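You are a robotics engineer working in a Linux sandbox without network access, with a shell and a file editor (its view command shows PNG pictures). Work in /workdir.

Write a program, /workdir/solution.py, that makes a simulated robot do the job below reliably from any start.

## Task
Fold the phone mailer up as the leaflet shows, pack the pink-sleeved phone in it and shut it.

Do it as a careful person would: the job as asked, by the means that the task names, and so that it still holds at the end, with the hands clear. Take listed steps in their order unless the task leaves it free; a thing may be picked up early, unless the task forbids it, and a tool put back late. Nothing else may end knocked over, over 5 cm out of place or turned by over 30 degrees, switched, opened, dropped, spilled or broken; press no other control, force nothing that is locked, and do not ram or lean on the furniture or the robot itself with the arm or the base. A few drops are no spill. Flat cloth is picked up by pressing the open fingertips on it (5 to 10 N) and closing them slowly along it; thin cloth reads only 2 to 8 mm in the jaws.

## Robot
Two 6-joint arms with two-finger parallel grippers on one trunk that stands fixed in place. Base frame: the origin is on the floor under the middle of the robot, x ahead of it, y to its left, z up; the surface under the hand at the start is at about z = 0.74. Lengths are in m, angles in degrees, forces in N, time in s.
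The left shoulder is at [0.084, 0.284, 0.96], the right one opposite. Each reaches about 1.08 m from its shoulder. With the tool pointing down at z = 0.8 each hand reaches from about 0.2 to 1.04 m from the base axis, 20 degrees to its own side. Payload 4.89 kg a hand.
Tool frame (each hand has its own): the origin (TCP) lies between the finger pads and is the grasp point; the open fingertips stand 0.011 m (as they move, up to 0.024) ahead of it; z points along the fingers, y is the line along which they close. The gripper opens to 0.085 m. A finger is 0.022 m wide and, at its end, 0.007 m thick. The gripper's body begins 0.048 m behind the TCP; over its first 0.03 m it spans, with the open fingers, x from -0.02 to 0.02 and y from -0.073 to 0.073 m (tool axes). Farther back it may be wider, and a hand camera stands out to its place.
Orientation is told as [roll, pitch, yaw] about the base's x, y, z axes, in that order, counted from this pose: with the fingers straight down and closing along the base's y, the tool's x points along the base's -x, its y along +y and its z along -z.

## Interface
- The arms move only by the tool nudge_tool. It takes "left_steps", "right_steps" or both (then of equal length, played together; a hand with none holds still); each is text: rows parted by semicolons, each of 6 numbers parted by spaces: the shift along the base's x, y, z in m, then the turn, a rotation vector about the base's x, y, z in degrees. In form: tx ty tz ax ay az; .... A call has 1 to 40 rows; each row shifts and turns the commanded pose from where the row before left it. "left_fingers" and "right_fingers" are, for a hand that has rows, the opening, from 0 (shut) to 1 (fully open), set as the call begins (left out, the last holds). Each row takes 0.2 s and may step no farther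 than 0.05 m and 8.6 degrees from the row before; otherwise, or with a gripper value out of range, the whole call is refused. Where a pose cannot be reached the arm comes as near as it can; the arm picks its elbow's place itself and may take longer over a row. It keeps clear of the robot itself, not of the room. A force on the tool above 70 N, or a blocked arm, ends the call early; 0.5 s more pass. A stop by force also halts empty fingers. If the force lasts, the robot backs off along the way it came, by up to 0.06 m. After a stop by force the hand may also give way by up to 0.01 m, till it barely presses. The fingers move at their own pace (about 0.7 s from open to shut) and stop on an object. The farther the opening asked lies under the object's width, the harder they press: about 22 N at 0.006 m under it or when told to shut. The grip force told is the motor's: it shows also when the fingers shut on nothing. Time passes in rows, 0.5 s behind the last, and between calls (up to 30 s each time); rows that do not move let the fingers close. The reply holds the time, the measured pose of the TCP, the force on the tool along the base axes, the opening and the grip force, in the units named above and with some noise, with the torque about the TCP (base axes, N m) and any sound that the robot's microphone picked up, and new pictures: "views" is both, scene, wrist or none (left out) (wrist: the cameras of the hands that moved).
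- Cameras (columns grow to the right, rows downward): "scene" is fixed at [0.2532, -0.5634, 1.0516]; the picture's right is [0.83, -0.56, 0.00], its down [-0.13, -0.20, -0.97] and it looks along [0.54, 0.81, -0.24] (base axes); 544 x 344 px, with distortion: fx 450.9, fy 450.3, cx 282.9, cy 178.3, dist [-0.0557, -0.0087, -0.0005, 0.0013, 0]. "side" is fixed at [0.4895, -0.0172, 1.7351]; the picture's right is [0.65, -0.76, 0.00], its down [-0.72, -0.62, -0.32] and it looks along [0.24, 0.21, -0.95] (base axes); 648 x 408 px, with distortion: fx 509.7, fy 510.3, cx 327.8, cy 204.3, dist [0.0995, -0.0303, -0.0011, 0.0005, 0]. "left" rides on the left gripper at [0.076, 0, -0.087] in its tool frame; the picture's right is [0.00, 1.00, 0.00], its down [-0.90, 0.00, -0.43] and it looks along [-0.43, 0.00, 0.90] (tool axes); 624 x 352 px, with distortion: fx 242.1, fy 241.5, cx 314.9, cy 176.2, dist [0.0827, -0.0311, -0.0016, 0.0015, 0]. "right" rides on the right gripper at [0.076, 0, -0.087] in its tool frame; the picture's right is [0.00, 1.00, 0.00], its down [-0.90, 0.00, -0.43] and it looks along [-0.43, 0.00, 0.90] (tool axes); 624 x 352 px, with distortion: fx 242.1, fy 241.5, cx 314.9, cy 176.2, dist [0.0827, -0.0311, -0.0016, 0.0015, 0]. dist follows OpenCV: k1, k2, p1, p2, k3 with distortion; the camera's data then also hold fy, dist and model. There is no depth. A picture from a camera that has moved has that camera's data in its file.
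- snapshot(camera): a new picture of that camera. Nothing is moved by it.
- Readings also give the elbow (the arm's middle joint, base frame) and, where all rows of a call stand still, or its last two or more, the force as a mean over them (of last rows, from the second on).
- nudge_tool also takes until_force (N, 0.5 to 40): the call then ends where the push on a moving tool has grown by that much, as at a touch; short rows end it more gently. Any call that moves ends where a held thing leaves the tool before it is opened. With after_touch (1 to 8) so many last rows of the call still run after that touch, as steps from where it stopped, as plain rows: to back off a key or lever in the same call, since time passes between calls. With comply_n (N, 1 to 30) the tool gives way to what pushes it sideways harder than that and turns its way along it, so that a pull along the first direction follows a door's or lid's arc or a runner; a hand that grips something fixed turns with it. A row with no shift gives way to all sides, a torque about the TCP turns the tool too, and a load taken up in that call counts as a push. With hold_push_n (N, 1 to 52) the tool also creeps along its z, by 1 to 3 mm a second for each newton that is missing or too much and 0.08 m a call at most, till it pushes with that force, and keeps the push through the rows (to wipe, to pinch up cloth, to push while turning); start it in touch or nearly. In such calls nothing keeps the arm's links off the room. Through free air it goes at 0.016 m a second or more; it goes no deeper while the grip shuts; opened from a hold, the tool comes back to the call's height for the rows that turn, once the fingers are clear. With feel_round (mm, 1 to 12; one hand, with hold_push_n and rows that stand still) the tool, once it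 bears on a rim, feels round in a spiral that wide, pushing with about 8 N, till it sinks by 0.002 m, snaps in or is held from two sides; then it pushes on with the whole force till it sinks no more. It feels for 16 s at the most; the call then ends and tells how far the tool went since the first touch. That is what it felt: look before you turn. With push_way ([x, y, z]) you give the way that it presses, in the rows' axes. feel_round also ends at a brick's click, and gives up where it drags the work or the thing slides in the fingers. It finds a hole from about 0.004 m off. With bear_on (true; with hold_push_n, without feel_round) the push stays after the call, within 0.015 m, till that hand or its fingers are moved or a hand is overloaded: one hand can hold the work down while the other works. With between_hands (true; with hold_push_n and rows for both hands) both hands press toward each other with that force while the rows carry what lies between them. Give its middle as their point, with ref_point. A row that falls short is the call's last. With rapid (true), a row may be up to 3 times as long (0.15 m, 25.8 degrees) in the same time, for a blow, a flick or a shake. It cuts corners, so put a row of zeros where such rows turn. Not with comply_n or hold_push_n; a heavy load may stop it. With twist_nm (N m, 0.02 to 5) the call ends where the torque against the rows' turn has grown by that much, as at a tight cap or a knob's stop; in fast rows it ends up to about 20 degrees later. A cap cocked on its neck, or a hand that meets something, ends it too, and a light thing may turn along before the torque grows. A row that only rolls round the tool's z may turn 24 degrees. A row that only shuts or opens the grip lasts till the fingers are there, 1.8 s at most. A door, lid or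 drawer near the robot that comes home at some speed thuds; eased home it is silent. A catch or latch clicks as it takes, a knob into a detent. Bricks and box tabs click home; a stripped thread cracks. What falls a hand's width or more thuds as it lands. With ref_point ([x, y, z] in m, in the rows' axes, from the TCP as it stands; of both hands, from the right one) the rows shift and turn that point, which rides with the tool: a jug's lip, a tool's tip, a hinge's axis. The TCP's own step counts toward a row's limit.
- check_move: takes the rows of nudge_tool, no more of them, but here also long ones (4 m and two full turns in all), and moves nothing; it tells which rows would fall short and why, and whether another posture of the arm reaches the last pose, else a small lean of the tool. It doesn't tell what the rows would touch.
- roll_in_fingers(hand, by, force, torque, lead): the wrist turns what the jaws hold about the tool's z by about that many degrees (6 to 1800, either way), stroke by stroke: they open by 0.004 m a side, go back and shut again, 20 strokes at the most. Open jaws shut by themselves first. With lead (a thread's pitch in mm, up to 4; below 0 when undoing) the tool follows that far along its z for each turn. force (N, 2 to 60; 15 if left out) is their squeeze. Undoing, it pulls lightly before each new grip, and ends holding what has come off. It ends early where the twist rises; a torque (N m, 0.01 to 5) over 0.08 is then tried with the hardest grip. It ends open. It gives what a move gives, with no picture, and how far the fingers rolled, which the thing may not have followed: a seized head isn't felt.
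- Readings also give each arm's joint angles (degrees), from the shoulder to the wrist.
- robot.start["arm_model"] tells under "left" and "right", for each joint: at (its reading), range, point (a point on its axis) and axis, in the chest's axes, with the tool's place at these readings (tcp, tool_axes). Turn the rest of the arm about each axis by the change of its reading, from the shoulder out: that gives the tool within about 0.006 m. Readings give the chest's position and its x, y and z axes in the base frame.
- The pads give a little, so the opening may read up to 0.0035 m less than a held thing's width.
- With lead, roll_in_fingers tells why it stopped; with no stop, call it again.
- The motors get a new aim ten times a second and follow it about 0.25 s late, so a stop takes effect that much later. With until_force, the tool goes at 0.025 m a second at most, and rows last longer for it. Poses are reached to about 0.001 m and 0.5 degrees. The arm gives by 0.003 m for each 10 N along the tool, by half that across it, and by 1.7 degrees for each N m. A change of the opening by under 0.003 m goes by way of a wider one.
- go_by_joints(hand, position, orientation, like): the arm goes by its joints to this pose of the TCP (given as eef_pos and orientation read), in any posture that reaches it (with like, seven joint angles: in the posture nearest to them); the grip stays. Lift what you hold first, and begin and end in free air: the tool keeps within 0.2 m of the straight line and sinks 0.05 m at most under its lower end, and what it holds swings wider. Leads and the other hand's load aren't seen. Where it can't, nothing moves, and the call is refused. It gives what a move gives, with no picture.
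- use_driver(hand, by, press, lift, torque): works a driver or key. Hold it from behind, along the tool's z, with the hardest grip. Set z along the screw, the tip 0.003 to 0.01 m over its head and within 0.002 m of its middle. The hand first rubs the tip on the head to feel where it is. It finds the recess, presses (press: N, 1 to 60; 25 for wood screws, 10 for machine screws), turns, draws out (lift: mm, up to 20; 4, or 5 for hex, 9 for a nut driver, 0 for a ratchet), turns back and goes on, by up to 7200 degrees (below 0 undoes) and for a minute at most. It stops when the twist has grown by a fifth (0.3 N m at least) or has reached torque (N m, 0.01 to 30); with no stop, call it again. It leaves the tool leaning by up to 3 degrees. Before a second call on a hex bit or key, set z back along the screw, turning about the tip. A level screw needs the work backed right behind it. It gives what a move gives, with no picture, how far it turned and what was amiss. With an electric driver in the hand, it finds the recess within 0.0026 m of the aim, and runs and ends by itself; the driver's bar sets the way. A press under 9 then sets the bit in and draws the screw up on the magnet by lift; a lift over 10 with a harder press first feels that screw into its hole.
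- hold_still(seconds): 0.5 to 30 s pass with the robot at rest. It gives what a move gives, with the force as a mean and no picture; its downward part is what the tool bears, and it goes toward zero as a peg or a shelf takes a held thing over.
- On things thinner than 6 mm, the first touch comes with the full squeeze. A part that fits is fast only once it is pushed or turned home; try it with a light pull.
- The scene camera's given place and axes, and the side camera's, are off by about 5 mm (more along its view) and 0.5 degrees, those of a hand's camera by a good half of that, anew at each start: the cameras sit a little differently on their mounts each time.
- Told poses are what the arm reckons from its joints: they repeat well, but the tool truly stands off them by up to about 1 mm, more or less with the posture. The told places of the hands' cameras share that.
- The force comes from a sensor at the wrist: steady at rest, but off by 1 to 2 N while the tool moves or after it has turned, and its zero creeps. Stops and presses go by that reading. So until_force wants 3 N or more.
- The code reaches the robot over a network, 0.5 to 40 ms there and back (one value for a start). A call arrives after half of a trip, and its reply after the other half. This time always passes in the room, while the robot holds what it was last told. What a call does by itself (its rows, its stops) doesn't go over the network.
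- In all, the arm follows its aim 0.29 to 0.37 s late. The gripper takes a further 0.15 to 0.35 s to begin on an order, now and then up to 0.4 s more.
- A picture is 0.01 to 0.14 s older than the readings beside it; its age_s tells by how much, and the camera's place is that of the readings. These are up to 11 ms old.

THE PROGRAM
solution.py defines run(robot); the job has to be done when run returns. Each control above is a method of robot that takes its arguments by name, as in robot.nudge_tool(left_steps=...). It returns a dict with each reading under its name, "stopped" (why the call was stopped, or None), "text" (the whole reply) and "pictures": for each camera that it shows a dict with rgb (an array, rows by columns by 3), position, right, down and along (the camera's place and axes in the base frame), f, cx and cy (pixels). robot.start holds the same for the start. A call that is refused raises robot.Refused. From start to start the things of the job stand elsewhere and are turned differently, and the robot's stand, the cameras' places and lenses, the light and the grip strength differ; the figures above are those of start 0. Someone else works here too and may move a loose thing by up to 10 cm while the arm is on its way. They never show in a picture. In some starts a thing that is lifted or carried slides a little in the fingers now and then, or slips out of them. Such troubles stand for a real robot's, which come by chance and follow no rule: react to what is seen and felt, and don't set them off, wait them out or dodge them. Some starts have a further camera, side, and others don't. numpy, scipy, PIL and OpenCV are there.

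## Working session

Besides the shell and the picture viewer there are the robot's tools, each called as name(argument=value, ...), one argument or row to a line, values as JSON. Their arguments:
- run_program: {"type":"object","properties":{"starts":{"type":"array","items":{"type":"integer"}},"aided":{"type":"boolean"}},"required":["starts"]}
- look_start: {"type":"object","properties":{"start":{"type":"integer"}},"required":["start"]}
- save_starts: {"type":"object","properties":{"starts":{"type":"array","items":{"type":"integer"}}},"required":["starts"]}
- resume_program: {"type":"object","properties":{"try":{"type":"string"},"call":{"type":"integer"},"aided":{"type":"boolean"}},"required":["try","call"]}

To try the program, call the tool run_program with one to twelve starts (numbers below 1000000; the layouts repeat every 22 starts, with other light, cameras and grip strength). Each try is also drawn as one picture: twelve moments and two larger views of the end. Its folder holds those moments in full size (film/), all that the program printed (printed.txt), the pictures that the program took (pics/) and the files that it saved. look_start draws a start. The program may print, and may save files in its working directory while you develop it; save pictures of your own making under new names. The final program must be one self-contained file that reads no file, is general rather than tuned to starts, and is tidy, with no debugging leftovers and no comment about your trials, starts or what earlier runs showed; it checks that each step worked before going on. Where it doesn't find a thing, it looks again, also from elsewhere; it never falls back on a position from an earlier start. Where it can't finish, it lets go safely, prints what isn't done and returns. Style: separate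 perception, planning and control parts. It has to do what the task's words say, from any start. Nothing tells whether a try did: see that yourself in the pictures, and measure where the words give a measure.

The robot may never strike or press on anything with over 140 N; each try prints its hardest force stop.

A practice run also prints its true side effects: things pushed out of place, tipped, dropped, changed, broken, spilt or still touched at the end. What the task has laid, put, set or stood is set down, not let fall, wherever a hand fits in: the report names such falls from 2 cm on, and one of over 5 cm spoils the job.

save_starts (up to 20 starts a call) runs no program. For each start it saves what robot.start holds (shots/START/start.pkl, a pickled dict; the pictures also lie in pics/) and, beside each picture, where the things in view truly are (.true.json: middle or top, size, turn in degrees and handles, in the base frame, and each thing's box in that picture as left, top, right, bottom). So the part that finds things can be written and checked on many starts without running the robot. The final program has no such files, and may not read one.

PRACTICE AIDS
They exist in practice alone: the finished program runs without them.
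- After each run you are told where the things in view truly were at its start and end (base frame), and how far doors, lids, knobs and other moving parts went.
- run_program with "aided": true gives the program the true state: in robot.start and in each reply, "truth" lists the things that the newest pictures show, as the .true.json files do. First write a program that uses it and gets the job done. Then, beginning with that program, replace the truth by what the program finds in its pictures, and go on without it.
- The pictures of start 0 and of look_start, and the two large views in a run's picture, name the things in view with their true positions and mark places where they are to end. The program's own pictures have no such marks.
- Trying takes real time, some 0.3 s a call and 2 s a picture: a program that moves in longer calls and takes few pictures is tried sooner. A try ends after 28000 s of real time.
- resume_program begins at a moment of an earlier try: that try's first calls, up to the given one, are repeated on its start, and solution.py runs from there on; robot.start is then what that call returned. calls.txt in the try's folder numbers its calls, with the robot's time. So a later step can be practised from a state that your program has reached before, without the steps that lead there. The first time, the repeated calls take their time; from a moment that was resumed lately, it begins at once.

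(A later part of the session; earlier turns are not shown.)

```bash
cd /workdir && cat src/d_plan.py src/z_dbg.py; cat dev/lg.sh; ls runs | tail -30
```

```text
# ============================================================================
# Planning: the arms' reach, and where the box is worked on
# ============================================================================

SHOULDERS = {'left': vec(60, 420, 960), 'right': vec(60, -420, 960)}
ROW_TURN = 8.0          # the most that a row turns the tool
TRAVEL_HEIGHT = 240.0   # of the fingertips over the table: above the standing lid
PHONE_ROOM = 66.0       # between the blank's outline and the phone's middle line

# Where the box lies in one stage, on which of its sides the work is, and by which hand.
Station = namedtuple('Station', 'frame side hand')


def arm_state(hand, tips, cameras, ways):
    """The length from shoulder to wrist and the last joint's angle, for fingertips with these x and z axes."""
    sign = 1 if hand == 'right' else -1
    wrist = tips - 266 * ways - SHOULDERS[hand]
    swing = (np.arctan2(wrist[..., 1], wrist[..., 0])
             - np.arcsin(sign * 134 / np.maximum(np.hypot(wrist[..., 0], wrist[..., 1]), 134)))
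    out = np.stack([np.cos(swing), np.sin(swing), 0 * swing], -1)
    link = np.cross(ways, np.cross(Z, out))
    link /= np.linalg.norm(link, axis=-1, keepdims=True)
    joint = wrist - 100 * link
    roll = np.arctan2((np.cross(cameras, link) * ways).sum(-1), -(link * cameras).sum(-1))
    return np.hypot((joint * out).sum(-1), joint[..., 2]), np.degrees(roll)


def penalty(value, easy, limit):
    """Nothing up to the easy value, 25 at the limit and infinite beyond it."""
    return np.where(value > limit, np.inf, 25 * (np.maximum(value - easy, 0) / (limit - easy)) ** 2)


def strains(hand, poses, origins, yaws):
    """How hard it is for the arm to pass these poses with their frame at each place; inf if it cannot."""
    tips, cameras, ways = (spin(part, yaws) for part in zip(*[(p, axes[:, 0], axes[:, 2]) for p, axes in poses]))
    stretch, roll = arm_state(hand, tips + origins[:, None], cameras, ways)
    wraps = (np.abs(np.diff(roll, axis=1)) > 180).any(1)
    return (penalty(stretch.max(1), 770, 808) + penalty(-stretch.min(1), -300, -230)
            + penalty(np.abs(roll).max(1) + 360 * wraps, 150, 171))


def strain(hand, poses, frame=BASE):
    return strains(hand, poses, frame.origin[None], vec(frame.yaw))[0]


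def glide(hand, start, goal, speed):
    """Poses from start to goal, one for each row; the hand rolls the way that its last joint allows."""
    shift, tilt = goal[0] - start[0], rotvec_of(aligning(start[1][:, 2], goal[1][:, 2]))
    roll = azimuth(start[1].T @ rotation(-tilt) @ goal[1][:, 0])
    paths = []
    for turn in (roll, roll - np.copysign(360, roll)):
        rows = max(1, np.linalg.norm(shift) / speed, np.hypot(np.linalg.norm(tilt), turn) / ROW_TURN)
        path = [(start[0] + share * shift, rotation(share * tilt) @ start[1] @ rotation(share * turn * Z))
                for share in np.linspace(0, 1, int(np.ceil(rows - 1e-6)) + 1)]
        points, axes = map(np.array, zip(*path))
        paths.append(path[1:])
        if np.abs(np.diff(arm_state(hand, points, axes[:, :, 0], axes[:, :, 2])[1])).max() < 180:
            return paths[-1]
    return paths[0]


def station_costs(stage, side, hand, origins, yaws, edge):
    """For each place of the box: the cost of doing a stage there, with this hand on this side."""
    def depth(points):
        return edge.from_base(spin(points, yaws) + origins[:, None])[..., 0].min(1)

    pressed = rim_hold(side) if stage == 3 else base_hold(side)
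    facing = np.abs(wrap(yaws + outside(side) - azimuth(SHOULDERS[hand] - SHOULDERS[other(hand)])))
    costs = (penalty(-depth(grid([-105, 105], [-61, 61], [0])), -5, 18 if stage == 3 else 55)
             + penalty(-depth([pressed.point, back_wall_hold(side).point, 60 * Y]), -30, -10)
             + penalty(facing, 55, 80))
    work, hold = stage_paths(stage, side)
    for arm, paths in ((other(hand), hold), (hand, work)):
        hardest = np.zeros(len(costs))
        for variants in paths:
            left = np.isfinite(costs + hardest)
            easiest = np.min([strains(arm, poses, origins[left], yaws[left]) for poses in variants], 0)
            hardest[left] = np.maximum(hardest[left], easiest)
        costs += hardest
    return costs


def cost_at(frame, stations, stage, edge):
    """The cost of this stage and of the following ones at its station, were the box in this frame."""
    return sum(station_costs(later, station.side, station.hand, frame.origin[None], vec(frame.yaw), edge)[0]
               for later, station in enumerate(stations)
               if later >= stage and station.frame is stations[stage].frame)


def room_for(points, origins, yaws):
    """For each place of the blank: its distance from each of the points."""
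    offsets = points[:, :2] - origins[:, None, :2]
    c, s = cosd(yaws)[:, None], sind(yaws)[:, None]
    x, y = np.abs(c * offsets[..., 0] + s * offsets[..., 1]), c * offsets[..., 1] - s * offsets[..., 0]
    return np.min([np.hypot(np.maximum(x - width, 0), np.maximum(np.abs(y - middle) - depth, 0))
                   for width, middle, depth in ((215, 0, 56), (154, 0, 112), (135, 110, 111), (87, 160, 114))], 0)


def spare_room(phone, blank, origins, yaws, flat):
    """For each place of the mailer: how much further off than needed the phone lies.

    The flat blank is dragged there; later, the box with its side walls spread is turned round there.
    """
    line = phone.to_base(grid([-45, 0, 45], [0], [0]))
    if not flat:
        return np.linalg.norm((line - origins[:, None])[..., :2], axis=2).min(1) - 222 - PHONE_ROOM
    return np.min([room_for(line, blank.origin + share * (origins - blank.origin),
                            blank.yaw + share * wrap(yaws - blank.yaw)).min(1) - PHONE_ROOM + 18 * (share < 1)
                   for share in steps(0.1, 1, 0.1)], 0)


def in_the_way(phone, blank, stations, margin=0):
    first = stations[0].frame
    return any(spare_room(phone, blank, frame.origin[None], vec(frame.yaw), frame is first)[0] < margin
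               for frame, _, _ in stations)


def plan_stations(blank, table, phone):
    """The four stages' stations.

    Where both arms reach well, the box stays in one place and the hands take
    turns.  Else one arm does all of the work, and turns the box round between
    the stages.
    """
    places = grid(steps(20, 220, 10), np.arange(table.first + 320, table.last - 319, 25), np.arange(0, 360, 10))
    origins = np.r_[[blank.origin], table.edge.to_base(places * (1, 1, 0))]
    yaws = np.r_[blank.yaw, places[:, 2] + table.edge.yaw]
    crowded = {flat: spare_room(phone, blank, origins, yaws, flat) < 0 for flat in (True, False)}
    costs = {(stage, side, hand): station_costs(stage, side, hand, origins, yaws, table.edge)
             for stage in range(4) for side in (1, -1) for hand in HANDS}

    def best(costs, start):
        effort = np.linalg.norm(origins - start.origin, axis=1) / 60 + np.abs(wrap(yaws - start.yaw)) / 30
        totals = costs + effort + 2 * (effort > 0)
        return totals.min(), Frame(origins[totals.argmin()], yaws[totals.argmin()])

    plans = []
    for side in (1, -1):
        for hand in HANDS:
            roles = [(side, hand), (-side, other(hand))] * 2
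            total = sum(costs[(stage, *role)] for stage, role in enumerate(roles))
            total, frame = best(total + 15 * crowded[True], blank)
            plans.append((total, [Station(frame, *role) for role in roles]))
            total, frame, stations = 60, blank, []
            for stage, (stage_side, _) in enumerate(roles):
                cost, frame = best(costs[stage, stage_side, hand] + 8 * crowded[stage == 0], frame)
                total += cost
                stations.append(Station(frame, stage_side, hand))
            plans.append((total, stations))
    total, stations = min(plans, key=lambda plan: plan[0])
    if np.isinf(total):
        raise Trouble('there is no place on the table where both arms can work')
    return stations


def plan_drag(blank, goal, edge, hands):
    """A hand and its poses for a stroke that drags the flat blank toward the goal, and where that leads.

    The fingertips press on an outer side wall.  The card lags behind them, so
    they go further than it is to go.
    """
    distance, angle = blank.gap(goal)
    strokes = []
    for shorter in (1, 2, 4):
        end = blank.toward(goal, min(1, 45 / max(angle, 1), 170 / max(distance, 1)) / shorter)
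        for side in (1, -1):
            first, last = (frame.to_base(130 * side * X) for frame in (blank, end))
            for camera in (0, 180):
                poses = [(first + 1.15 * share * (last - first),
                          attitude(blank.yaw + camera + 1.35 * share * (end.yaw - blank.yaw)))
                         for share in steps(0, 1, 0.125)]
                tips = np.array([point + way * axes[:, 1] for point, axes in poses for way in (-46, 46)])
                overhang = penalty(-edge.from_base(tips)[:, 0].min(), -20, -4)
                strokes += [(strain(hand, [raised(poses[0], 70 * Z), *poses, raised(poses[-1], 70 * Z)])
                             + overhang + 10 * shorter + 5 * rank, hand, poses, end)
                            for rank, hand in enumerate(hands)]
    cost, *stroke = min(strokes, key=lambda stroke: stroke[0])
    if np.isinf(cost):
        raise Trouble('the blank cannot be reached')
    return stroke


def plan_carry(box, goal, hands):
    """A hand and its poses on the front wall that take the box toward the goal, and where that leads."""
    carries, short_way = [], wrap(goal.yaw - box.yaw)
    for turn in (short_way, short_way - np.copysign(360, short_way)):
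        for reach in (1, 0.5):
            frames = [box.toward(goal, share, turn) for share in np.linspace(0, reach, 25)]
            for camera in (0, 180):
                poses = [frame.pose_to_base((vec(0, -59, 22), attitude(camera))) for frame in frames]
                carries += [(strain(hand, [raised(poses[0], 90 * Z), *poses, raised(poses[-1], 90 * Z)])
                             + abs(turn) / 20 + 20 / reach + 5 * rank, hand, poses, frames[-1])
                            for rank, hand in enumerate(hands)]
    cost, *carry = min(carries, key=lambda carry: carry[0])
    if np.isinf(cost):
        raise Trouble('the box cannot be reached')
    return carry


def plan_transfer(phone, goal, hands):
    """A hand and its poses for taking the phone and for setting it down at the goal; or None."""
    options = []
    for lean in (0, 15, -15, 30, -30, 38, -38):
        for camera in (0, 180):
            grip = vec(lean * 2 / 3, 0, 8 + 11 * abs(sind(lean))), attitude(camera, lean)
            if grip[1][2, 0] < -sind(20):
                continue
            for turn in (0, 180):
                ends = [frame.pose_to_base(grip) for frame in (phone, Frame(goal.origin, goal.yaw + turn))]
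                options += [(sum(strain(hand, [end, raised(end, 85 * Z)]) for end in ends) + abs(lean) / 2
                             + np.linalg.norm(rotvec_of(ends[1][1] @ ends[0][1].T)) / 60 + 5 * rank, hand, *ends)
                            for rank, hand in enumerate(hands)]
    cost, *transfer = min(options, key=lambda option: option[0])
    return transfer if np.isfinite(cost) else None


def plan_parking(phone, table, blank, stations):
    """A bare place for the phone, out of the mailer's way and in reach; or None."""
    points = table.edge.to_base(grid(steps(70, 330, 20), steps(table.first + 110, table.last - 110, 20), [0]))
    around = grid(steps(-80, 80, 20), steps(-60, 60, 20), [0]) @ table.edge.axes.T
    own = np.abs(phone.from_base(points[:, None] + around))
    own = (own[..., 0] < PHONE_LENGTH / 2 + 30) & (own[..., 1] < PHONE_WIDTH / 2 + 30)
    free = ((map_lookup(table.bare, points[:, None] + around) > 0.45) | own).mean(1) > 0.95
    ends = np.array([phone.origin, stations[-1].frame.origin])
    for point in sorted(points[free], key=lambda point: np.linalg.norm(point - ends)):
        place = Frame(point, table.edge.yaw)
        if (not in_the_way(place, blank, stations, margin=25)
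                and min(strain(hand, [place.pose_to_base((85 * Z, attitude(180)))]) for hand in HANDS) < 3
                and plan_transfer(phone, place, HANDS)):
            return place
    return None


def toward_shoulder(hand, point):
    return unit((SHOULDERS[hand] - point) * (1, 1, 0))


def lookout_pose(hand, target, distance, turn=0):
    """High over the table at this distance from the shoulder, with the camera looking toward the target."""
    back = toward_shoulder(hand, target)
    point = SHOULDERS[hand] - distance * back
    return vec(*point[:2], target[2] + TRAVEL_HEIGHT), attitude(azimuth(back) + turn)


def overlook_pose(hand, target, back=80):
    """The lookout nearest to the target from which the camera has it well in view."""
    distance = np.linalg.norm((SHOULDERS[hand] - target)[:2]) - back
    return lookout_pose(hand, target, np.clip(distance, 400, 820))


def way_round(box, start, goal):
    """The points to pass between start and goal so as to keep clear of the standing lid."""
    def clear(a, b):
        x, y, z = np.linspace(box.from_base(a), box.from_base(b), 40)[3:-3].T
        return not ((np.abs(x) < 205) & (y > -15) & (y < 245) & (z < TRAVEL_HEIGHT - 10)).any()

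    level = min(start[2], goal[2]) - box.origin[2]
    ways = [[]]
    for side in (1, -1):
        front, back = (box.to_base(vec(225 * side, y, level)) for y in (-40, 265))
        ways += [[front], [back], [front, back], [back, front]]
    ways = [[start, *way, goal] for way in ways]
    return min(ways, key=lambda way: sum(np.linalg.norm(b - a) + 1000 * (not clear(a, b))
                                         for a, b in zip(way, way[1:])))[1:-1]




# ---------------------------------------------------------------- practice only
import base64, pickle, traceback
np.set_printoptions(precision=1, suppress=True, linewidth=200)
STATE = None
STOP_AT = 99
VERBOSE = 0


class Spy:
    def __init__(s, robot):
        s.r, s.start, s.Refused, s.n, s.truth, s.fresh, s.old = robot, robot.start, robot.Refused, 0, {}, set(), {}
        s.note(robot.start); s.logged = {}

    def note(s, rep):
        tr = rep.get('truth') or []
        s.fresh = {t['name'] for t in tr} if rep.get('pictures') else s.fresh
        s.truth.update({t['name']: t for t in tr})
        return rep

    def call(s, name, **a):
        s.n += 1
        rep = s.note(getattr(s.r, name)(**a))
        for l in rep['text'].split('\n'):
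            if l.startswith('heard') or l.startswith('stopped') and 'until_force' not in a and 'left the tool' not in l or 'short' in l:
                print('   !!%d' % s.n, l.replace('the commanded pose is now the measured one', '')[:90])
        s.log(name, a, rep)
        return rep

    def log(s, name, a, rep):
        j = s.job; out = '%d %s' % (s.n, name[0])
        if name != 'snapshot':
            A = Arms.__new__(Arms); A.reading = rep
            hs = [h for h in HANDS if h + '_steps' in a] or (j.hands()[:1])
            out += ' %s%s F%s o%.0f H%s' % (hs[0][0], fm(j.box.from_base(A.measured(hs[0])[0])), fm(A.force(hs[0]) @ j.box.axes), A.opening(hs[0]), fm(A.force(other(hs[0])) @ j.box.axes))
        for t in rep.get('truth') or []:
            n = t['name']
            if 'now' in t and abs(t['now'] - s.logged.get(n, 0)) > 1.5:
                s.logged[n] = t['now']; out += ' %s=%.0f' % (''.join(w[0] for w in n[13:].split()).upper(), t['now'])
        if name == 'snapshot': out += ' ' + s.err(j)
        if rep.get('stopped'): out += ' STOP ' + rep['stopped'][:60]
        open('log.txt', 'a').write(out + '\n')

    def nudge_tool(s, **a): return s.call('nudge_tool', **a)
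    def hold_still(s, **a): return s.call('hold_still', **a)
    def snapshot(s, **a): return s.call('snapshot', **a)

    def frame(s):
        m = s.truth.get('phone mailer')
        if not m: return None
        L = {'front wall': (0, -59), 'back wall': (0, 59), 'left outer wall': (-103, 0), 'right outer wall': (103, 0)}
        P = [(L[n[13:]], t['pivot'][:2]) for n, t in s.truth.items() if n[13:] in L and n in s.fresh] + [((0, 0), m['centre'][:2])]
        a = np.array([complex(*p[0]) for p in P]) / 1000; c = np.array([complex(*p[1]) for p in P])
        r = ((c - c.mean()) * np.conj(a - a.mean())).sum() + 1e-2 * np.exp(1j * np.radians(m['yaw'])); r /= abs(r); o = c.mean() - r * a.mean()
        return Frame((o.real * 1000, o.imag * 1000, 740), np.degrees(np.angle(r)))

    def angles(s, job):
        if 'truth' not in s.start and not s.truth: return ''
        try: s.snapshot(camera=s.__dict__.get('cam', 'side'))
        except s.Refused: s.cam = 'scene'; s.n -= 1; s.snapshot(camera='scene')
        ch = []
        for n in sorted(s.fresh):
            t = s.truth[n]
            if 'now' in t and abs(t['now'] - s.old.get(n, 0)) > 1.5:
                s.old[n] = t['now']; ch.append('%s=%.0f' % (''.join(w[0] for w in n[13:].split()).upper(), t['now']))
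        return s.err(job) + ' ' + ' '.join(ch)

    def err(s, job):
        f = s.frame()
        return '' if f is None else 'err(%.1f %.1f %.1f)' % (*f.from_base(job.box.origin)[:2], wrap(job.box.yaw - f.yaw))


def fm(v): return '(' + ' '.join('%.1f' % x for x in v) + ')'


_fit = fit_edges
def fit_edges(*a):
    out = _fit(*a); fit_edges.n = out[1]
    return out


class Debug(Job):
    def track_box(s, view, d, a):
        fr = lambda f: f and (f.origin, f.yaw)
        case = [view.name, {k: v for k, v in view.picture.items()}, view.mount, view.grey, fr(s.box), s.flat, list(s.rolled), d, a, fr(s.spy.frame())]
        ok = super().track_box(view, d, a)
        pickle.dump(case + [ok, fr(s.box)], open('case%04d.pkl' % (s.spy.n * 4 + (d > 100) + 2 * (d > 30)), 'wb'))
        if VERBOSE or not ok: print('   track%d' % s.spy.n, view.name[0], d, fit_edges.n, ok, s.spy.err(s))
        return ok

    def work(s, *moves):
        for m in moves:
            if s.step == 3 and 13 < len(m.poses) < 16 and m.speed == 40:
                for i in range(0, len(m.poses), 3): super().work(Move(m.poses[i:i + 3]))
            else:
                super().work(m)
            if VERBOSE > 1:
                s.spy.angles(s)

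    def pin(s, kind):
        ok = super().pin(kind); h = s.holder[0]
        if VERBOSE or not ok: print('   pin', ok, fm(s.box.from_base(s.arms.measured(h)[0])), fm(s.arms.force(h) @ s.box.axes))
        return ok

    def hold(s, kind):
        n = s.spy.n; super().hold(kind)
        if s.spy.n > n and s.spy.truth:
            old = dict(s.spy.old); s.spy.angles(s); s.spy.old = old

    def press_ear(s, end):
        ok = super().press_ear(end)
        if not ok: print('   ear not felt', end, s.spy.angles(s))
        return ok

    def is_packed(s, phone):
        print('   in box', fm(s.box.from_base(phone.origin)), '%.1f' % ((phone.yaw - s.box.yaw + 90) % 180 - 90))
        return super().is_packed(phone)

    def drag(s, goal):
        if VERBOSE: print('   drag', fm(s.box.gap(goal)))
        return super().drag(goal)

    def carry(s, goal):
        if VERBOSE: print('   carry', fm(s.box.gap(goal)))
        return super().carry(goal)

    def transfer_phone(s, hand, take, put, above):
        t = s.spy.truth.get('pink-sleeved phone')
        ok = super().transfer_phone(hand, take, put, above)
        print('   phone', hand, ok, fm(s.phone.origin), t and fm([*(s.phone.origin[:2] - 1000 * vec(*t['centre'][:2])), (s.phone.yaw - t['yaw']) % 180 - 90]))
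        return ok


def run(robot):
    spy = Spy(robot); job = Debug(spy); job.spy = spy; spy.job = job; first = 0
    if STATE:
        first, spy.n, spy.old, mine, arms, cams = pickle.loads(base64.b64decode(STATE))
        tables = mine.pop('table')
        mine['box'], mine['phone'] = (f and Frame(*f) for f in (mine['box'], mine['phone']))
        frames = {}
        mine['stations'] = mine['stations'] and [Station(frames.setdefault(k, Frame(*f)), a, b) for k, f, a, b in mine['stations']]
        mine['holder'] = mine['holder'] and (mine['holder'][0], globals()[mine['holder'][1]])
        job.table = tables and Table(Frame(*tables[0]), *tables[1:], None)
        job.__dict__.update(mine); job.arms.__dict__.update(arms); job.cameras.__dict__.update(cams)
    todo = job.steps(); states = {}
    try:
        for i, (name, f) in list(enumerate(todo))[first:STOP_AT]:
            fr = lambda f: f and (f.origin, f.yaw)
            mine = {k: v for k, v in job.__dict__.items() if k not in ('arms', 'cameras', 'views', 'spy')}
            mine.update(box=fr(job.box), phone=fr(job.phone), table=job.table and (fr(job.table.edge), job.table.first, job.table.last),
                        stations=job.stations and [(id(x.frame), fr(x.frame), x.side, x.hand) for x in job.stations], holder=job.holder and (job.holder[0], job.holder[1].__name__))
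            states[i] = spy.n, pickle.dumps((i, spy.n, spy.old, mine, {k: v for k, v in job.arms.__dict__.items() if k not in ('robot', 'reading')}, {k: v for k, v in job.cameras.__dict__.items() if k != 'robot'}))
            pickle.dump(states, open('states.pkl', 'wb'))
            n0 = spy.n; job.step = i; open('log.txt', 'a').write('# %d %s\n' % (i, name)); f()
            if i == 0: print('plan', *['%s%+d %s' % (x.hand[0], x.side, fm([*x.frame.origin[:2], x.frame.yaw])) for j, x in enumerate(job.stations) if j == 0 or x.frame is not job.stations[0].frame])
            if i == 2: print('calib', fit_edges.n, 'z %.1f' % job.box.origin[2], *[k[0] + fm(v) for k, v in job.cameras.mounts.items()])
            if spy.truth and 'other side' not in name and i > 1: print('%d@%d' % (i, n0), name.split()[-2], name.split()[-1], spy.angles(job))
        print('DONE t=%.0f' % job.arms.reading['time_s'])
    except (Trouble, robot.Refused) as trouble:
        print('TROUBLE in step', i, '@%d' % n0, name, 'call', spy.n, ':', trouble, spy.angles(job))
    job.let_go()
#!/bin/bash
# lg.sh RUN STEP [from to] : the log of one step
awk -v s="# $2 " 'index($0,"#")==1{p=(index($0,s)==1);next} p' /workdir/runs/$1*/log.txt | awk -v a=${3:-0} -v b=${4:-9999} '$1>=a && $1<=b' | sed 's/\.[0-9] / /g; s/\.[0-9])/)/g' | sed 's/ H(.*)//' 
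027_start1
028_start1
029_start1
030_start1
031_start1
032_start1
033_start1
034_start9
035_start9
036_start9
037_start9
038_start9
039_start9
040_start9
041_start22
041_start23
042_start24
042_start25
042_start26
042_start28
042_start29
043_start26
044_start22
044_start23
044_start24
044_start25
044_start26
044_start28
044_start33
044_start43
```

```bash
cd /workdir && for r in 044_start22 044_start24 044_start23 044_start25 044_start26 044_start43; do echo == $r; dev/lg.sh $r 16 | head -40; done
```

```text
== 044_start22
391 n l(-160 -60 169) F(0 1 0) o0
392 n l(-160 -60 169) F(-0 1 0) o0
393 n l(-160 -60 169) F(0 1 0) o0
394 s err(2 -0 -0)
395 n r(149 -50 114) F(0 0 -1) o0
396 n r(150 -50 114) F(1 -0 -0) o0
397 n r(107 -32 86) F(0 -0 -0) o0
398 n r(107 -4 61) F(0 -0 -0) o0
399 n r(107 -4 54) F(1 -0 3) o0
400 n r(105 -4 54) F(2 -3 24) o0
401 n r(105 -4 53) F(4 -2 29) o0
402 n r(105 -4 53) F(2 0 28) o0
403 s err(0 0 -0)
404 s err(0 0 -0)
405 n l(-159 -59 169) F(-0 -0 -0) o36
406 n l(16 138 196) F(0 -0 2) o36 TF=58 L=-28
407 n l(16 -31 70) F(0 -4 3) o38 TF=101 L=79
408 n l(15 -38 69) F(-1 0 -0) o36: the held thing left the tool; 
409 n l(15 -42 69) F(-1 0 0) o36
410 n l(15 -49 47) F(-2 -0 1) o36 TF=85 L=94
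411 h l(15 -49 46) F(-1 -0 0) o36
412 n l(15 -48 53) F(-0 -0 -1) o36
413 n l(15 -49 121) F(-0 -0 -1) o36
414 n l(-159 -61 171) F(-0 1 0) o0
415 n r(105 -3 65) F(1 0 -1) o0
416 n r(150 -50 114) F(0 0 -1) o0
417 n r(270 -221 239) F(-0 0 -1) o0
418 h l(-160 -60 171) F(-0 1 0) o0
419 n l(-160 -60 171) F(-0 1 0) o0
420 s err(0 -0 -0)
421 s err(0 0 -0)
422 n l(-104 -286 239) F(-0 1 0) o0
== 044_start24
375 n l(-160 -60 170) F(2 2 -1) o0
376 n l(-159 -60 169) F(3 2 -1) o0
377 n l(-159 -60 169) F(3 2 -1) o0
378 s err(0 -0 -0)
379 n r(149 -50 115) F(-3 3 0) o0
380 n r(150 -50 114) F(-2 3 0) o0
381 n r(106 -32 87) F(-2 3 0) o0
382 n r(106 -4 62) F(-2 3 0) o0
383 n r(106 -4 55) F(-2 2 5) o0
384 n r(106 -4 54) F(-1 -2 24) o0
385 n r(105 -4 54) F(0 -1 30) o0 RBE=91
386 n r(105 -4 54) F(-1 4 28) o0
387 s err(-0 1 0)
388 s err(-1 0 -0)
389 n l(-159 -60 169) F(4 5 -2) o36
390 n l(15 137 195) F(5 4 -1) o36
391 n l(14 -33 70) F(3 -3 0) o37 TF=94 L=83
392 n l(14 -43 68) F(5 3 -2) o36 TF=92
393 n l(14 -49 45) F(5 3 0) o36 TF=83 L=95
394 h l(14 -49 45) F(5 4 -0) o36
395 n l(14 -49 53) F(5 3 -2) o36
396 n l(14 -49 121) F(5 4 -2) o36
397 n l(-160 -60 170) F(2 2 -1) o0
398 n r(106 -2 67) F(-3 3 0) o0
399 n r(149 -49 115) F(-3 3 -0) o0
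400 n r(204 -266 240) F(-1 2 -0) o0
401 h l(-160 -59 169) F(2 2 -1) o0
402 n l(-160 -59 169) F(3 2 -1) o0
403 s err(-0 -0 0)
404 s err(-0 1 0)
405 n l(-186 -316 239) F(3 3 -2) o0
== 044_start23
391 n l(-159 -60 170) F(2 1 1) o0
392 n l(-159 -60 170) F(1 1 2) o0
393 n l(-159 -60 170) F(2 1 1) o0
394 s err(0 -0 -0)
395 n r(149 -49 115) F(-0 -0 0) o0
396 n r(150 -50 114) F(-0 -0 0) o0
397 n r(106 -32 87) F(0 -0 0) o0
398 n r(106 -4 62) F(-0 -0 0) o0
399 n r(106 -4 54) F(0 -1 6) o0
400 n r(106 -4 54) F(1 -6 25) o0
401 n r(106 -4 54) F(0 -1 30) o0
402 n r(105 -4 54) F(0 -2 32) o0
403 s err(-1 0 0)
404 s err(-2 0 -0)
405 n l(-160 -59 169) F(-0 0 -0) o36
406 n l(15 137 195) F(-0 0 0) o36 ROW=90
407 n l(15 -34 81) F(-6 -15 25) o41 TF=85 L=74 FW=87
408 n l(15 -38 81) F(-0 13 23) o40 L=72 FW=84 BW=86
409 n l(15 -42 78) F(-5 13 56) o46 L=70 BW=88
410 h l(15 -50 51) F(-1 -5 14) o39 TF=60 FW=92 L=86 BW=92
411 n l(15 -50 53) F(0 -0 2) o36: the held thing left the tool; 
412 n l(15 -49 54) F(-0 -1 3) o36
413 n l(14 -48 120) F(0 0 -0) o36 TF=48 L=56
414 n l(-160 -60 169) F(1 1 0) o0 L=52
415 n r(106 -1 64) F(0 -0 0) o0
416 n r(149 -49 113) F(0 -0 0) o0
417 n r(172 -271 238) F(-1 0 -3) o0
418 h l(-160 -59 169) F(2 1 0) o0
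419 n l(-160 -59 169) F(2 1 1) o0
420 s err(-2 -3 1)
421 n l(-160 -61 170) F(2 1 1) o0
422 n l(-160 -61 170) F(1 1 1) o0
423 n l(-160 -61 170) F(1 1 1) o0
424 s err(-0 0 0)
425 n r(149 -49 114) F(0 -1 0) o0
426 n r(149 -49 114) F(0 -0 0) o0
427 n r(107 -33 86) F(0 -0 0) o0
428 n r(107 -5 62) F(0 -0 0) o0
429 n r(107 -5 54) F(1 -2 6) o0
430 n r(106 -5 53) F(0 -5 24) o0
== 044_start25
418 n r(159 -60 170) F(-0 -0 -0) o0
419 n r(159 -60 170) F(-0 -0 -0) o0
420 n r(159 -60 170) F(-0 -0 -0) o0
421 s err(-1 0 -0)
422 n l(-150 -50 115) F(-3 15 -5) o0
423 n l(-150 -50 115) F(-3 14 -5) o0
424 n l(-105 -33 87) F(-3 15 -5) o0
425 n l(-106 -5 62) F(-3 14 -5) o0
426 n l(-106 -5 54) F(-4 14 -1) o0
427 n l(-105 -5 53) F(-7 9 17) o0
428 n l(-105 -5 53) F(-6 13 22) o0
429 n l(-105 -5 53) F(-6 12 26) o0 LFE=91
430 s err(0 0 0)
431 s err(0 0 0)
432 n r(159 -60 170) F(-4 1 2) o36
433 n r(-15 137 195) F(-3 0 2) o36
434 n r(-15 -33 80) F(-2 -10 26) o40 TF=91 L=73
435 n r(-15 -39 80) F(-3 8 25) o41 L=68 LBE=91 FW=84 BW=90
436 n r(-15 -43 77) F(-1 6 60) o48 TF=94 L=66 BW=91
437 h r(-15 -43 77) F(-1 8 59) o48
438 n r(-15 -43 78) F(-1 11 48) o46
439 n r(-14 -49 106) F(-2 -0 3) o36: the held thing left the tool;
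440 n l(-104 -4 53) F(-1 16 30) o0 TF=59 L=53
441 n r(159 -60 169) F(-0 -0 -0) o0 L=39 TF=55
442 n l(-105 -5 63) F(-3 15 -5) o0
443 n l(-150 -50 113) F(-3 15 -5) o0
444 n l(-304 -229 238) F(-2 12 -4) o0
445 h r(159 -60 169) F(-0 0 -0) o0
446 n r(159 -60 169) F(-0 0 -0) o0
447 s err(-1 -0 1)
448 s err(-0 0 0)
449 n r(84 -274 240) F(-1 0 0) o0
== 044_start26
387 n l(159 -60 169) F(4 -10 -2) o0
388 n l(159 -60 169) F(3 -11 -2) o0
389 n l(159 -60 169) F(3 -11 -2) o0
390 s err(-3 1 -0)
391 n r(-150 -49 114) F(-0 -2 -1) o0
392 n r(-150 -49 114) F(-0 -1 -1) o0
393 n r(-107 -33 86) F(0 -1 -0) o0
394 n r(-106 -5 62) F(-0 -1 -0) o0
395 n r(-106 -5 53) F(-0 -1 1) o0
396 n r(-105 -5 53) F(-5 -2 17) o0 LBE=91
397 n r(-105 -5 53) F(-5 -1 25) o0 LFE=91
398 n r(-105 -5 53) F(-3 -3 28) o0
399 s err(-2 2 0)
400 s err(-2 2 -0)
401 n l(160 -59 170) F(0 -0 -0) o36
402 n l(-14 138 195) F(0 -1 -0) o36
403 n l(-13 -33 80) F(-0 -7 22) o39 TF=93 L=73 FW=90
404 n l(-13 -40 79) F(0 10 26) o39 L=66 FW=84 BW=91
405 n l(-11 -46 73) F(0 -2 0) o36: the force on the tool passed i
406 s err(-5 5 0)
407 n l(-11 -45 159) F(0 -1 -1) o36 TF=53 L=39
408 n r(-104 -6 63) F(-0 -1 -1) o0
409 n r(-149 -50 113) F(-0 -1 -1) o0
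410 n l(-102 128 240) F(1 -4 -1) o36
411 n r(-562 -84 237) F(0 -2 -0) o0
== 044_start43
391 n r(-160 -60 169) F(2 0 -1) o0
392 n r(-159 -60 170) F(2 -0 -1) o0
393 n r(-159 -60 170) F(2 -0 -1) o0
394 s err(5 -2 5)
395 n l(150 -50 115) F(-0 -1 0) o0
396 n l(150 -50 115) F(-0 -1 1) o0
397 n l(106 -32 86) F(0 -1 0) o0
398 n l(106 -5 62) F(-0 -1 0) o0
399 n l(106 -5 54) F(0 -1 5) o0
400 n l(105 -5 54) F(3 -1 20) o0 ROW=90 RBE=91
401 n l(105 -5 53) F(3 -1 25) o0
402 n l(105 -5 53) F(4 -1 31) o0 RFE=91
403 s err(1 1 0)
404 s err(1 1 0)
405 n r(-161 -60 170) F(-0 -0 1) o36
406 n r(13 137 197) F(0 -0 3) o36 TF=51 L=-31
407 n r(13 -29 71) F(-0 -0 1) o36 L=-27
408 n r(13 -43 68) F(-0 -0 1) o36
409 n r(14 -49 44) F(-0 -0 2) o36
410 h r(14 -49 45) F(-0 -0 1) o36
411 n r(13 -49 53) F(-1 0 1) o36
412 n r(14 -48 121) F(-0 -0 1) o36
413 n r(-159 -60 170) F(2 -0 -1) o0
414 n l(104 -5 65) F(-0 -1 0) o0
415 n l(149 -49 114) F(-0 -1 0) o0
416 n l(574 -56 239) F(-1 -1 0) o0 TF=46
417 h r(-160 -60 169) F(2 -0 -1) o0
418 n r(-160 -60 170) F(1 -0 -2) o0
419 s err(2 1 0)
420 n r(-159 -60 170) F(1 0 -1) o0
421 n r(-159 -60 170) F(2 0 -1) o0
422 n r(-159 -60 170) F(2 0 -1) o0
423 s err(1 1 0)
424 n l(149 -49 114) F(-0 -1 1) o0
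425 n l(149 -49 114) F(-0 -1 0) o0
426 n l(106 -33 87) F(-0 -2 1) o0
427 n l(106 -5 61) F(-0 -1 1) o0
428 n l(106 -5 54) F(0 -1 4) o0
429 n l(105 -4 53) F(3 -2 20) o0
430 n l(105 -5 53) F(3 -1 27) o0
```

```bash
cd /workdir && for r in 044_start22 044_start24 044_start23 044_start25 044_start26 044_start43; do echo == $r; dev/lg.sh $r 14 | tail -12; done; ls runs/044_start22 runs/044_start22/film | head -80 | tr '\n' ' '
```

```text
== 044_start22
362 n l(-160 -59 168) F(-0 -1 -1) o70
363 n l(-45 119 207) F(-0 -1 -1) o70
364 n l(-45 119 162) F(-0 -2 -0) o70
365 n l(-45 118 160) F(-0 -4 -0) o3 TF=28
366 n l(-45 104 166) F(0 -1 -2) o3 TF=44 BW=84 L=-17
367 n l(-45 105 167) F(-0 -1 -1) o40 L=-21
368 n l(-145 86 214) F(-0 -1 -1) o40
369 s err(1 -0 -0)
== 044_start24
346 n l(-160 -59 170) F(1 1 -2) o70
347 n l(-45 120 207) F(2 1 -2) o70
348 n l(-45 120 162) F(1 2 -1) o70
349 n l(-45 118 161) F(1 -1 -1) o3 TF=28 BW=84
350 n l(-45 105 166) F(1 0 -4) o3 TF=44 L=-17
351 n l(-45 105 167) F(1 1 -2) o40 L=-20
352 n l(-144 87 214) F(1 1 -0) o40
353 s err(0 -0 -0)
== 044_start23
362 n l(-158 -59 169) F(-3 -0 -1) o71
363 n l(-42 119 207) F(-2 -0 -0) o71
364 n l(-43 120 163) F(-2 -0 -1) o71
365 n l(-42 119 161) F(-1 -3 -2) o3 TF=27 BW=84 L=-22
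366 n l(-43 105 166) F(0 -0 -3) o3 TF=44 L=-16
367 n l(-44 106 167) F(-2 0 -0) o40
368 n l(-143 86 214) F(-2 0 -0) o40
369 s err(0 -0 -0)
== 044_start25
388 n r(159 -60 170) F(-4 1 1) o71
389 n r(44 119 207) F(-3 2 2) o71
390 n r(44 119 162) F(-4 1 2) o71
391 n r(44 117 161) F(-4 -1 2) o3 TF=27 BW=84
392 n r(44 104 166) F(-1 0 -0) o3 TF=44 L=-16
393 n r(43 105 167) F(-3 1 2) o40 L=-19
394 n r(144 86 214) F(-4 1 1) o40
395 s err(-0 -0 -0)
== 044_start26
357 n l(160 -59 169) F(0 -2 -0) o70
358 n l(44 121 207) F(0 -2 -0) o70
359 n l(45 121 161) F(0 -2 0) o70
360 n l(45 119 161) F(0 -6 -0) o3 TF=28 BW=84 L=-23
361 n l(45 107 166) F(-0 -3 -3) o3 TF=45 L=-18
362 n l(45 106 167) F(-0 -1 0) o40
363 n l(145 86 213) F(-0 -2 0) o40
364 s err(-3 1 -0)
== 044_start43
362 n r(-160 -61 169) F(0 0 -0) o70
363 n r(-44 120 206) F(0 1 -0) o70
364 n r(-44 120 162) F(0 -0 -0) o70
365 n r(-45 118 161) F(1 -2 -0) o3 TF=28 BW=85
366 n r(-45 105 166) F(-1 0 -2) o3 TF=45 L=-17
367 n r(-44 105 167) F(0 -0 0) o40 L=-21
368 n r(-145 86 214) F(0 0 -0) o40
369 s err(1 1 0)
runs/044_start22: calls.txt case0030.pkl case0094.pkl case0138.pkl case0300.pkl case0350.pkl case0364.pkl case0396.pkl case0504.pkl case0540.pkl case0624.pkl case0656.pkl case0764.pkl case0800.pkl case1060.pkl case1096.pkl case1340.pkl case1372.pkl case1576.pkl case1612.pkl case1680.pkl film film.png log.txt pics printed.txt solution.py states.pkl  runs/044_start22/film: 00_0s.png 01_16s.png 02_51s.png 03_78s.png 04_117s.png 05_148s.png 06_248s.png 07_313s.png 08_447s.png 09_555s.png 10_732s.png 11_793s.png 
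```

```bash
cd /workdir && cat dbg.sh build.sh dev/sub.py; for r in 044_start22 044_start24 042_start29; do tail -3 runs/$r/printed.txt; done; dev/lg.sh 044_start28 8 | cut -c1-120 | head -50
```

```text
#!/bin/bash
# dbg.sh VERBOSE [STOP_AT [RUNDIR STEP]]
cd /workdir; python3 - "$@" <<'P'
import sys,pickle,base64,glob
a=sys.argv[1:]; s=open('src/z_dbg.py').read().replace('VERBOSE = 0','VERBOSE = '+a[0])
if len(a)>1: s=s.replace('STOP_AT = 99','STOP_AT = '+a[1])
if len(a)>2:
    d=glob.glob('runs/%s*'%a[2])[0]; n,st=pickle.load(open(glob.glob(d+'/**/states.pkl',recursive=True)[0],'rb'))[int(a[3])]
    s=s.replace('STATE = None','STATE = %r'%base64.b64encode(st)); print('resume',d,'call',n)
open('tmp/z.py','w').write(s)
P
./build.sh tmp/z.py; python3 -c "import ast;ast.parse(open('solution.py').read())"
#!/bin/bash
cd /workdir; cat src/[a-f]_*.py "$@" > solution.py
def sub(p,*pairs):
    s=open('/workdir/src/'+p).read()
    for a,b in pairs:
        assert s.count(a)==1,(p,a,s.count(a))
        s=s.replace(a,b)
    open('/workdir/src/'+p,'w').write(s)
15@369 the phone err(1.8 -0.1 -0.4) TF=44
16@390 the lid err(0.3 0.2 -0.5) L=94 TF=85
DONE t=791
15@353 the phone err(0.2 -0.0 -0.2) TF=45
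16@374 the lid err(-0.1 1.5 0.2) L=96 TF=83
DONE t=786
15@374 the phone err(1.8 0.0 -0.2) TF=44
16@395 the lid err(0.9 0.7 -0.6) L=95 TF=84
DONE t=863
260 n r(159 -59 169) F(4 1 4) o0
261 n r(230 0 -0) F(5 1 5) o0
262 n r(225 0 0) F(19 1 4) o0
263 n r(225 0 0) F(17 0 4) o0
264 n r(202 0 45) F(12 -0 10) o0 RIW=46 RWT=12
265 n r(203 -0 50) F(5 1 3) o0 RIW=18 RWT=-0
266 n r(232 0 0) F(5 1 4) o0
267 n r(223 0 1) F(12 1 5) o0
268 n r(84 0 94) F(7 1 4) o0 RIW=33 RWT=9 ROW=91
269 n r(194 -0 64) F(6 1 4) o0 RIW=20 RWT=2 ROW=43
270 n r(114 -0 64) F(7 1 5) o0 ROW=88
271 n r(79 -0 60) F(6 2 6) o0 RIW=40 RWT=49 ROW=91 RBE=102 FW=88 RFE=102
272 n r(79 -0 47) F(3 0 10) o0 RWT=98 RIW=35 ROW=88 RBE=89 RFE=89
273 h r(79 -0 47) F(3 1 10) o0
274 n r(161 0 120) F(5 1 3) o0 RIW=20 RWT=58 ROW=50
275 n r(160 -59 169) F(5 1 2) o56
276 n r(171 0 60) F(6 1 3) o56
277 n r(88 0 48) F(8 2 4) o56 ROW=85
278 n r(84 0 40) F(6 0 3) o48 RWT=75 RIW=24 ROW=89
279 n r(86 0 33) F(5 0 1) o41 RWT=90 RIW=30
280 n r(88 0 22) F(4 -1 4) o36 RIW=41 RWT=98
281 n r(87 -0 15) F(2 0 1) o36: the held thing left the tool;
282 n l(-32 -5 5) F(-8 1 34) o0 RIW=50
283 n r(88 0 9) F(4 2 5) o36
284 n r(94 1 8) F(3 0 5) o25 RIW=66 RWT=94
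285 n r(97 0 9) F(1 2 5) o19 RIW=89 RWT=79
286 n r(99 0 9) F(0 1 7) o14 RIW=104 RWT=71
287 n r(99 0 9) F(4 1 2) o14 RIW=107
288 n r(100 0 7) F(2 0 2) o24
289 n r(100 -0 87) F(3 1 1) o24
290 n r(160 -59 170) F(5 1 3) o0
291 n r(98 -0 111) F(5 1 4) o0
292 n r(97 0 65) F(5 1 3) o0
293 n r(98 0 57) F(1 -4 28) o0
294 h r(98 0 57) F(1 -3 27) o0
295 n r(97 0 101) F(5 1 3) o0
296 n r(160 -59 171) F(5 1 3) o55
297 n r(171 1 62) F(5 1 3) o55
298 n r(87 1 49) F(7 2 2) o56
299 n r(85 1 41) F(5 0 3) o49
300 n r(86 0 34) F(6 1 1) o40 RWT=58 RIW=63 ROW=90
301 n r(88 1 25) F(6 0 3) o41 RIW=130 RWT=3 ROW=87
302 n r(89 1 11) F(3 1 1) o36: the held thing left the tool;
303 n l(-31 -5 5) F(-3 0 31) o0 RIW=97 ROW=90
304 n r(95 0 6) F(6 0 2) o22 RIW=111 RWT=53
305 n r(99 0 6) F(6 2 3) o14 RIW=116 RWT=58
306 n r(101 0 6) F(8 1 3) o9 RIW=118 RWT=62
307 n r(101 0 6) F(2 0 3) o14 RIW=115
308 n r(100 1 6) F(2 1 3) o25 RIW=108
309 n r(99 0 86) F(3 1 1) o24 RIW=69 RWT=35 ROW=52
```

```bash
cd /workdir && dev/lg.sh 044_start28 7 | tail -3; dev/lg.sh 044_start26 8 | cut -c1-120 | sed -n '2,37p'; echo; for r in 044_start2{2,3,4,5,6,8} 044_start43; do for s in 8 10; do dev/lg.sh $r $s | grep -B8 -A1 ' h ' | head -10 | awk 'NR==1||NR==8||NR==10' | cut -c1-90 | tr '\n' '|'; echo; done; done
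```

```text
257 n r(95 -23 48) F(5 4 8) o0 FW=90
258 n r(95 -25 79) F(5 1 3) o0
259 s err(-0 2 -0)
197 n l(229 0 0) F(-1 6 5) o0
198 n l(226 1 2) F(16 4 1) o0
199 n l(225 1 2) F(11 5 1) o0
200 n l(201 1 47) F(4 7 4) o0 RIW=42 RWT=17
201 n l(203 0 50) F(-0 5 1) o0 RIW=16 RWT=2
202 n l(230 1 1) F(-0 6 1) o0
203 n l(223 0 3) F(10 4 4) o0 RIW=18
204 n l(82 1 95) F(1 6 2) o0 RIW=30 RWT=12 ROW=91
205 n l(192 0 64) F(-0 5 0) o0 RIW=18 RWT=5 ROW=43
206 n l(113 0 64) F(2 6 1) o0 ROW=89
207 n l(78 1 61) F(1 4 3) o0 RIW=36 RWT=51 ROW=91 RBE=102 RFE=101
208 n l(77 0 47) F(-1 6 5) o0 RWT=98 RIW=32 ROW=88 RBE=91 RFE=91
209 h l(77 0 47) F(-1 6 5) o0
210 n l(160 0 121) F(-0 6 0) o0 RIW=18 RWT=57 ROW=50 RBE=89 RFE=89
211 n l(158 -58 170) F(0 -7 -2) o55
212 n l(170 1 61) F(-0 -6 -2) o55
213 n l(86 1 49) F(3 -7 -2) o56 ROW=90
214 n l(84 1 40) F(0 -6 -0) o48: the held thing left the tool; 
215 n l(84 0 39) F(1 -5 -1) o48
216 n l(85 -0 33) F(1 -6 -1) o40 RWT=91 RIW=27
217 n l(87 -0 22) F(3 -5 -0) o36 RIW=41 RWT=99
218 n l(88 -0 15) F(1 -6 -3) o36: the held thing left the tool; 
219 n l(88 -0 7) F(1 -7 1) o36
220 n l(94 -0 6) F(1 -6 -1) o25 RIW=68 ROW=89 RWT=93
221 n l(97 -0 7) F(-1 -6 1) o18 RIW=94 RWT=76
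222 n l(101 -0 7) F(4 -5 0) o9 RIW=104
223 n l(101 0 7) F(0 -6 -1) o13 RIW=100 RWT=80
224 n l(100 0 6) F(0 -6 -1) o24
225 n l(100 0 86) F(0 -6 -1) o24
226 n l(160 -60 170) F(-0 5 1) o0
227 n l(98 0 110) F(0 5 1) o0
228 n l(97 0 64) F(-0 5 1) o0
229 n l(98 0 55) F(-3 11 20) o0 RWT=88 RIW=91
230 h l(98 -0 55) F(-4 10 20) o0
231 n l(98 -0 101) F(-0 5 0) o0
232 s err(-1 2 0)

227 n l(-203 -0 50) F(-0 -2 -1) o0 LIW=18 LWT=1|234 n l(-77 0 47) F(0 -1 3) o0 LWT=95 LIW=35 LOW=88 LFE=90 LBE=90|236 n l(-160 0 120) F(-0 -1 -1) o0 LIW=20 LWT=56 LOW=50|
281 n r(204 -0 51) F(-0 -0 -1) o0 RIW=18 RWT=1|288 n r(79 0 50) F(-1 -0 6) o0 RWT=98 RIW=32 ROW=88 RFE=90 RBE=90|290 n r(162 -0 121) F(-0 -0 -1) o0 RIW=19 RWT=57 ROW=50|
224 n l(-204 -1 50) F(-2 -0 -1) o0 LIW=20 LWT=-0|231 n l(-77 -0 47) F(-1 -1 5) o0 LWT=92 LIW=38 LOW=88 LFE=93 LBE=90|233 n l(-160 -1 120) F(-1 -0 -1) o0 LIW=22 LWT=55 LOW=50 LBE=89|
281 n r(205 -0 51) F(0 -0 -0) o0 RIW=17 RWT=-1|288 n r(78 0 47) F(-0 -1 5) o0 RWT=98 RIW=34 ROW=88 RBE=89 RFE=89|290 n r(161 0 121) F(0 -0 -0) o0 RIW=20 RWT=57 ROW=50|
212 n l(-204 -0 50) F(2 1 -1) o0 LIW=19 LWT=-0|219 n l(-78 0 47) F(4 1 3) o0 LWT=96 LIW=36 LOW=88 LBE=89 LFE=89|221 n l(-162 0 119) F(2 1 -1) o0 LIW=21 LWT=57 LOW=50|
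265 n r(205 -0 51) F(-2 3 -0) o0 RIW=18 RWT=-1|272 n r(79 0 49) F(-3 5 7) o0 RWT=98 RIW=33 ROW=88 RBE=89 RFE=90|274 n r(161 0 120) F(-2 4 -0) o0 RIW=20 RWT=57 ROW=50|
256 n r(203 0 50) F(-3 1 1) o0 RIW=35 RWT=10 ROW=8|263 n r(78 1 47) F(-5 1 8) o0 RWT=98 RIW=36 ROW=88 RBE=89 RFE=89|265 n r(161 1 119) F(-3 1 2) o0 RIW=20 RWT=58 ROW=50|
307 n l(-204 -0 51) F(-3 15 -6) o0 LIW=18 LWT=0|314 n l(-78 -0 49) F(-3 15 0) o0 LWT=93 LIW=36 LOW=88 LBE=92 LFE=93|316 n l(-161 0 121) F(-4 15 -6) o0 LIW=21 LWT=56 LOW=50|
201 n l(203 0 50) F(-0 5 1) o0 RIW=16 RWT=2|208 n l(77 0 47) F(-1 6 5) o0 RWT=98 RIW=32 ROW=88 RBE=91 RFE=91|210 n l(160 0 121) F(-0 6 0) o0 RIW=18 RWT=57 ROW=50 RBE=89 RFE=89|
265 n l(-204 -0 51) F(-3 -2 0) o0 LIW=32 LWT=11 LOW=10|272 n l(-78 0 48) F(-1 -3 7) o0 LWT=98 LIW=32 LOW=88 LBE=92 LFE=92|274 n l(-161 -0 121) F(-2 -3 1) o0 LIW=19 LWT=58 LOW=50 LBE=89|
265 n r(203 -0 50) F(5 1 3) o0 RIW=18 RWT=-0|272 n r(79 -0 47) F(3 0 10) o0 RWT=98 RIW=35 ROW=88 RBE=89 RFE=89|274 n r(161 0 120) F(5 1 3) o0 RIW=20 RWT=58 ROW=50|

203 n r(-203 -0 50) F(-0 -1 1) o0 LIW=16 LWT=2|210 n r(-77 0 46) F(1 -1 5) o0 LWT=98 LIW=33 LOW=88 LBE=90 LFE=90|212 n r(-160 0 120) F(0 -1 0) o0 LIW=19 LWT=57 LOW=50|
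270 n r(204 0 50) F(1 0 0) o0 RIW=30 RWT=13 ROW=9|277 n r(78 0 49) F(-1 0 9) o0 RWT=98 RBE=93 RFE=95|279 n r(160 0 120) F(-0 0 1) o0 RIW=17 RWT=58 ROW=51 RBE=89|
```

```bash
cd /workdir && for r in 042_start29 044_start2{2,3,4,5,6,8} 044_start43; do for s in 8 10; do dev/lg.sh $r $s | grep -m1 -B4 -A7 ' o2[345]$' | grep -v 'held thing' | sed -E 's/^[0-9]+ . .\(-?([0-9]+) -?[0-9]+ ([0-9]+)\) F\(\S+ \S+ (\S+)\)/\1,\2 F\3/; s/[LR]IW/I/; s/[LR]WT/T/; s/ [LR]OW=[0-9]+//' | grep -v '^1[56]\|^9.,1[01][0-9] \|,8[0-9] \|,6[0-9] '| tr '\n' '|'; echo; done; done
```

```text
93,8 F0 o25 I=67 T=94|97,8 F4 o17 I=95 T=75|101,9 F4 o9 I=108 T=72|101,9 F-0 o13 I=100 T=79|100,8 F-0 o24|97,56 F15 o0 T=87 I=92|98,56 F15 o0|
34,5 F30 o0|96,6 F0 o16 I=100 T=73|99,6 F-0 o9 I=110 T=70|99,5 F-0 o12 I=100 T=80|99,6 F-0 o24|97,55 F16 o0 T=88 I=91|97,55 F16 o0|
98,5 F0 o14|100,6 F1 o10|99,6 F1 o13|99,7 F1 o24|97,55 F12 o0 T=86 I=93|97,55 F12 o0|
94,7 F-2 o22 I=79 T=86|97,8 F-0 o16 I=99 T=73|100,8 F-0 o9 I=108|100,8 F-4 o14 I=100 T=79|100,7 F-4 o24|97,55 F15 o0 T=88 I=92|97,55 F15 o0|
95,6 F-0 o24 I=74 T=88|98,7 F0 o17 I=96 T=74|102,7 F1 o9 I=101 T=79|102,7 F-0 o13 I=99|100,7 F-0 o24|98,55 F15 o0 T=88 I=91|98,55 F14 o0|
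92,6 F-0 o24 I=76 T=88|97,7 F0 o16 I=100 T=72|100,7 F1 o9 I=110 T=70|100,6 F0 o13 I=100 T=79|100,6 F0 o24|99,56 F16 o0 T=87 I=92|99,56 F16 o0|
92,5 F0 o25 I=71 T=91|96,6 F1 o17 I=96 T=75|100,6 F1 o9 I=107|100,6 F-0 o13 I=99 T=80|100,6 F0 o24|98,56 F20 o0 T=89 I=90|98,56 F21 o0|
93,6 F-3 o25 I=72 T=90 LFE=89 LBE=89|97,7 F-3 o17 I=96 T=75|100,7 F-3 o10 I=108 T=72|100,6 F-3 o13 I=100 T=79|100,7 F-3 o24|97,55 F10 o0 T=87 I=92|97,55 F10 o0|
94,6 F-1 o25 I=68 T=93|97,7 F1 o18 I=94 T=76|101,7 F0 o9 I=104|101,7 F-1 o13 I=100 T=80|100,6 F-1 o24|98,55 F20 o0 T=88 I=91|98,55 F20 o0|
94,6 F-0 o22 I=82 T=84|96,7 F-0 o17 I=97 T=74|100,7 F1 o9 I=105|100,7 F-0 o13 I=99 T=80|100,7 F-0 o24|97,55 F20 o0 T=89 I=90|97,55 F19 o0|
94,8 F5 o25 I=66 T=94|97,9 F5 o19 I=89 T=79|99,9 F7 o14 I=104 T=71|99,9 F2 o14 I=107|100,7 F2 o24|98,57 F28 o0|98,57 F27 o0|

33,5 F33 o0|95,7 F-2 o14|97,7 F-0 o10 I=109 T=72|98,7 F-1 o13 I=101 T=78|97,7 F-1 o24|95,55 F20 o0 T=87 I=92|96,55 F20 o0|
93,6 F1 o24 I=72 T=91|97,7 F3 o17 I=97 T=74|100,7 F3 o10 I=104 T=77|100,7 F-1 o13 I=100 T=80|99,6 F0 o24|97,55 F21 o0 T=89 I=90|97,55 F21 o0|awk: fatal: cannot open file `/workdir/runs/042_start29*/log.txt' for reading: No such file or directory
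awk: fatal: cannot open file `/workdir/runs/042_start29*/log.txt' for reading: No such file or directory
```

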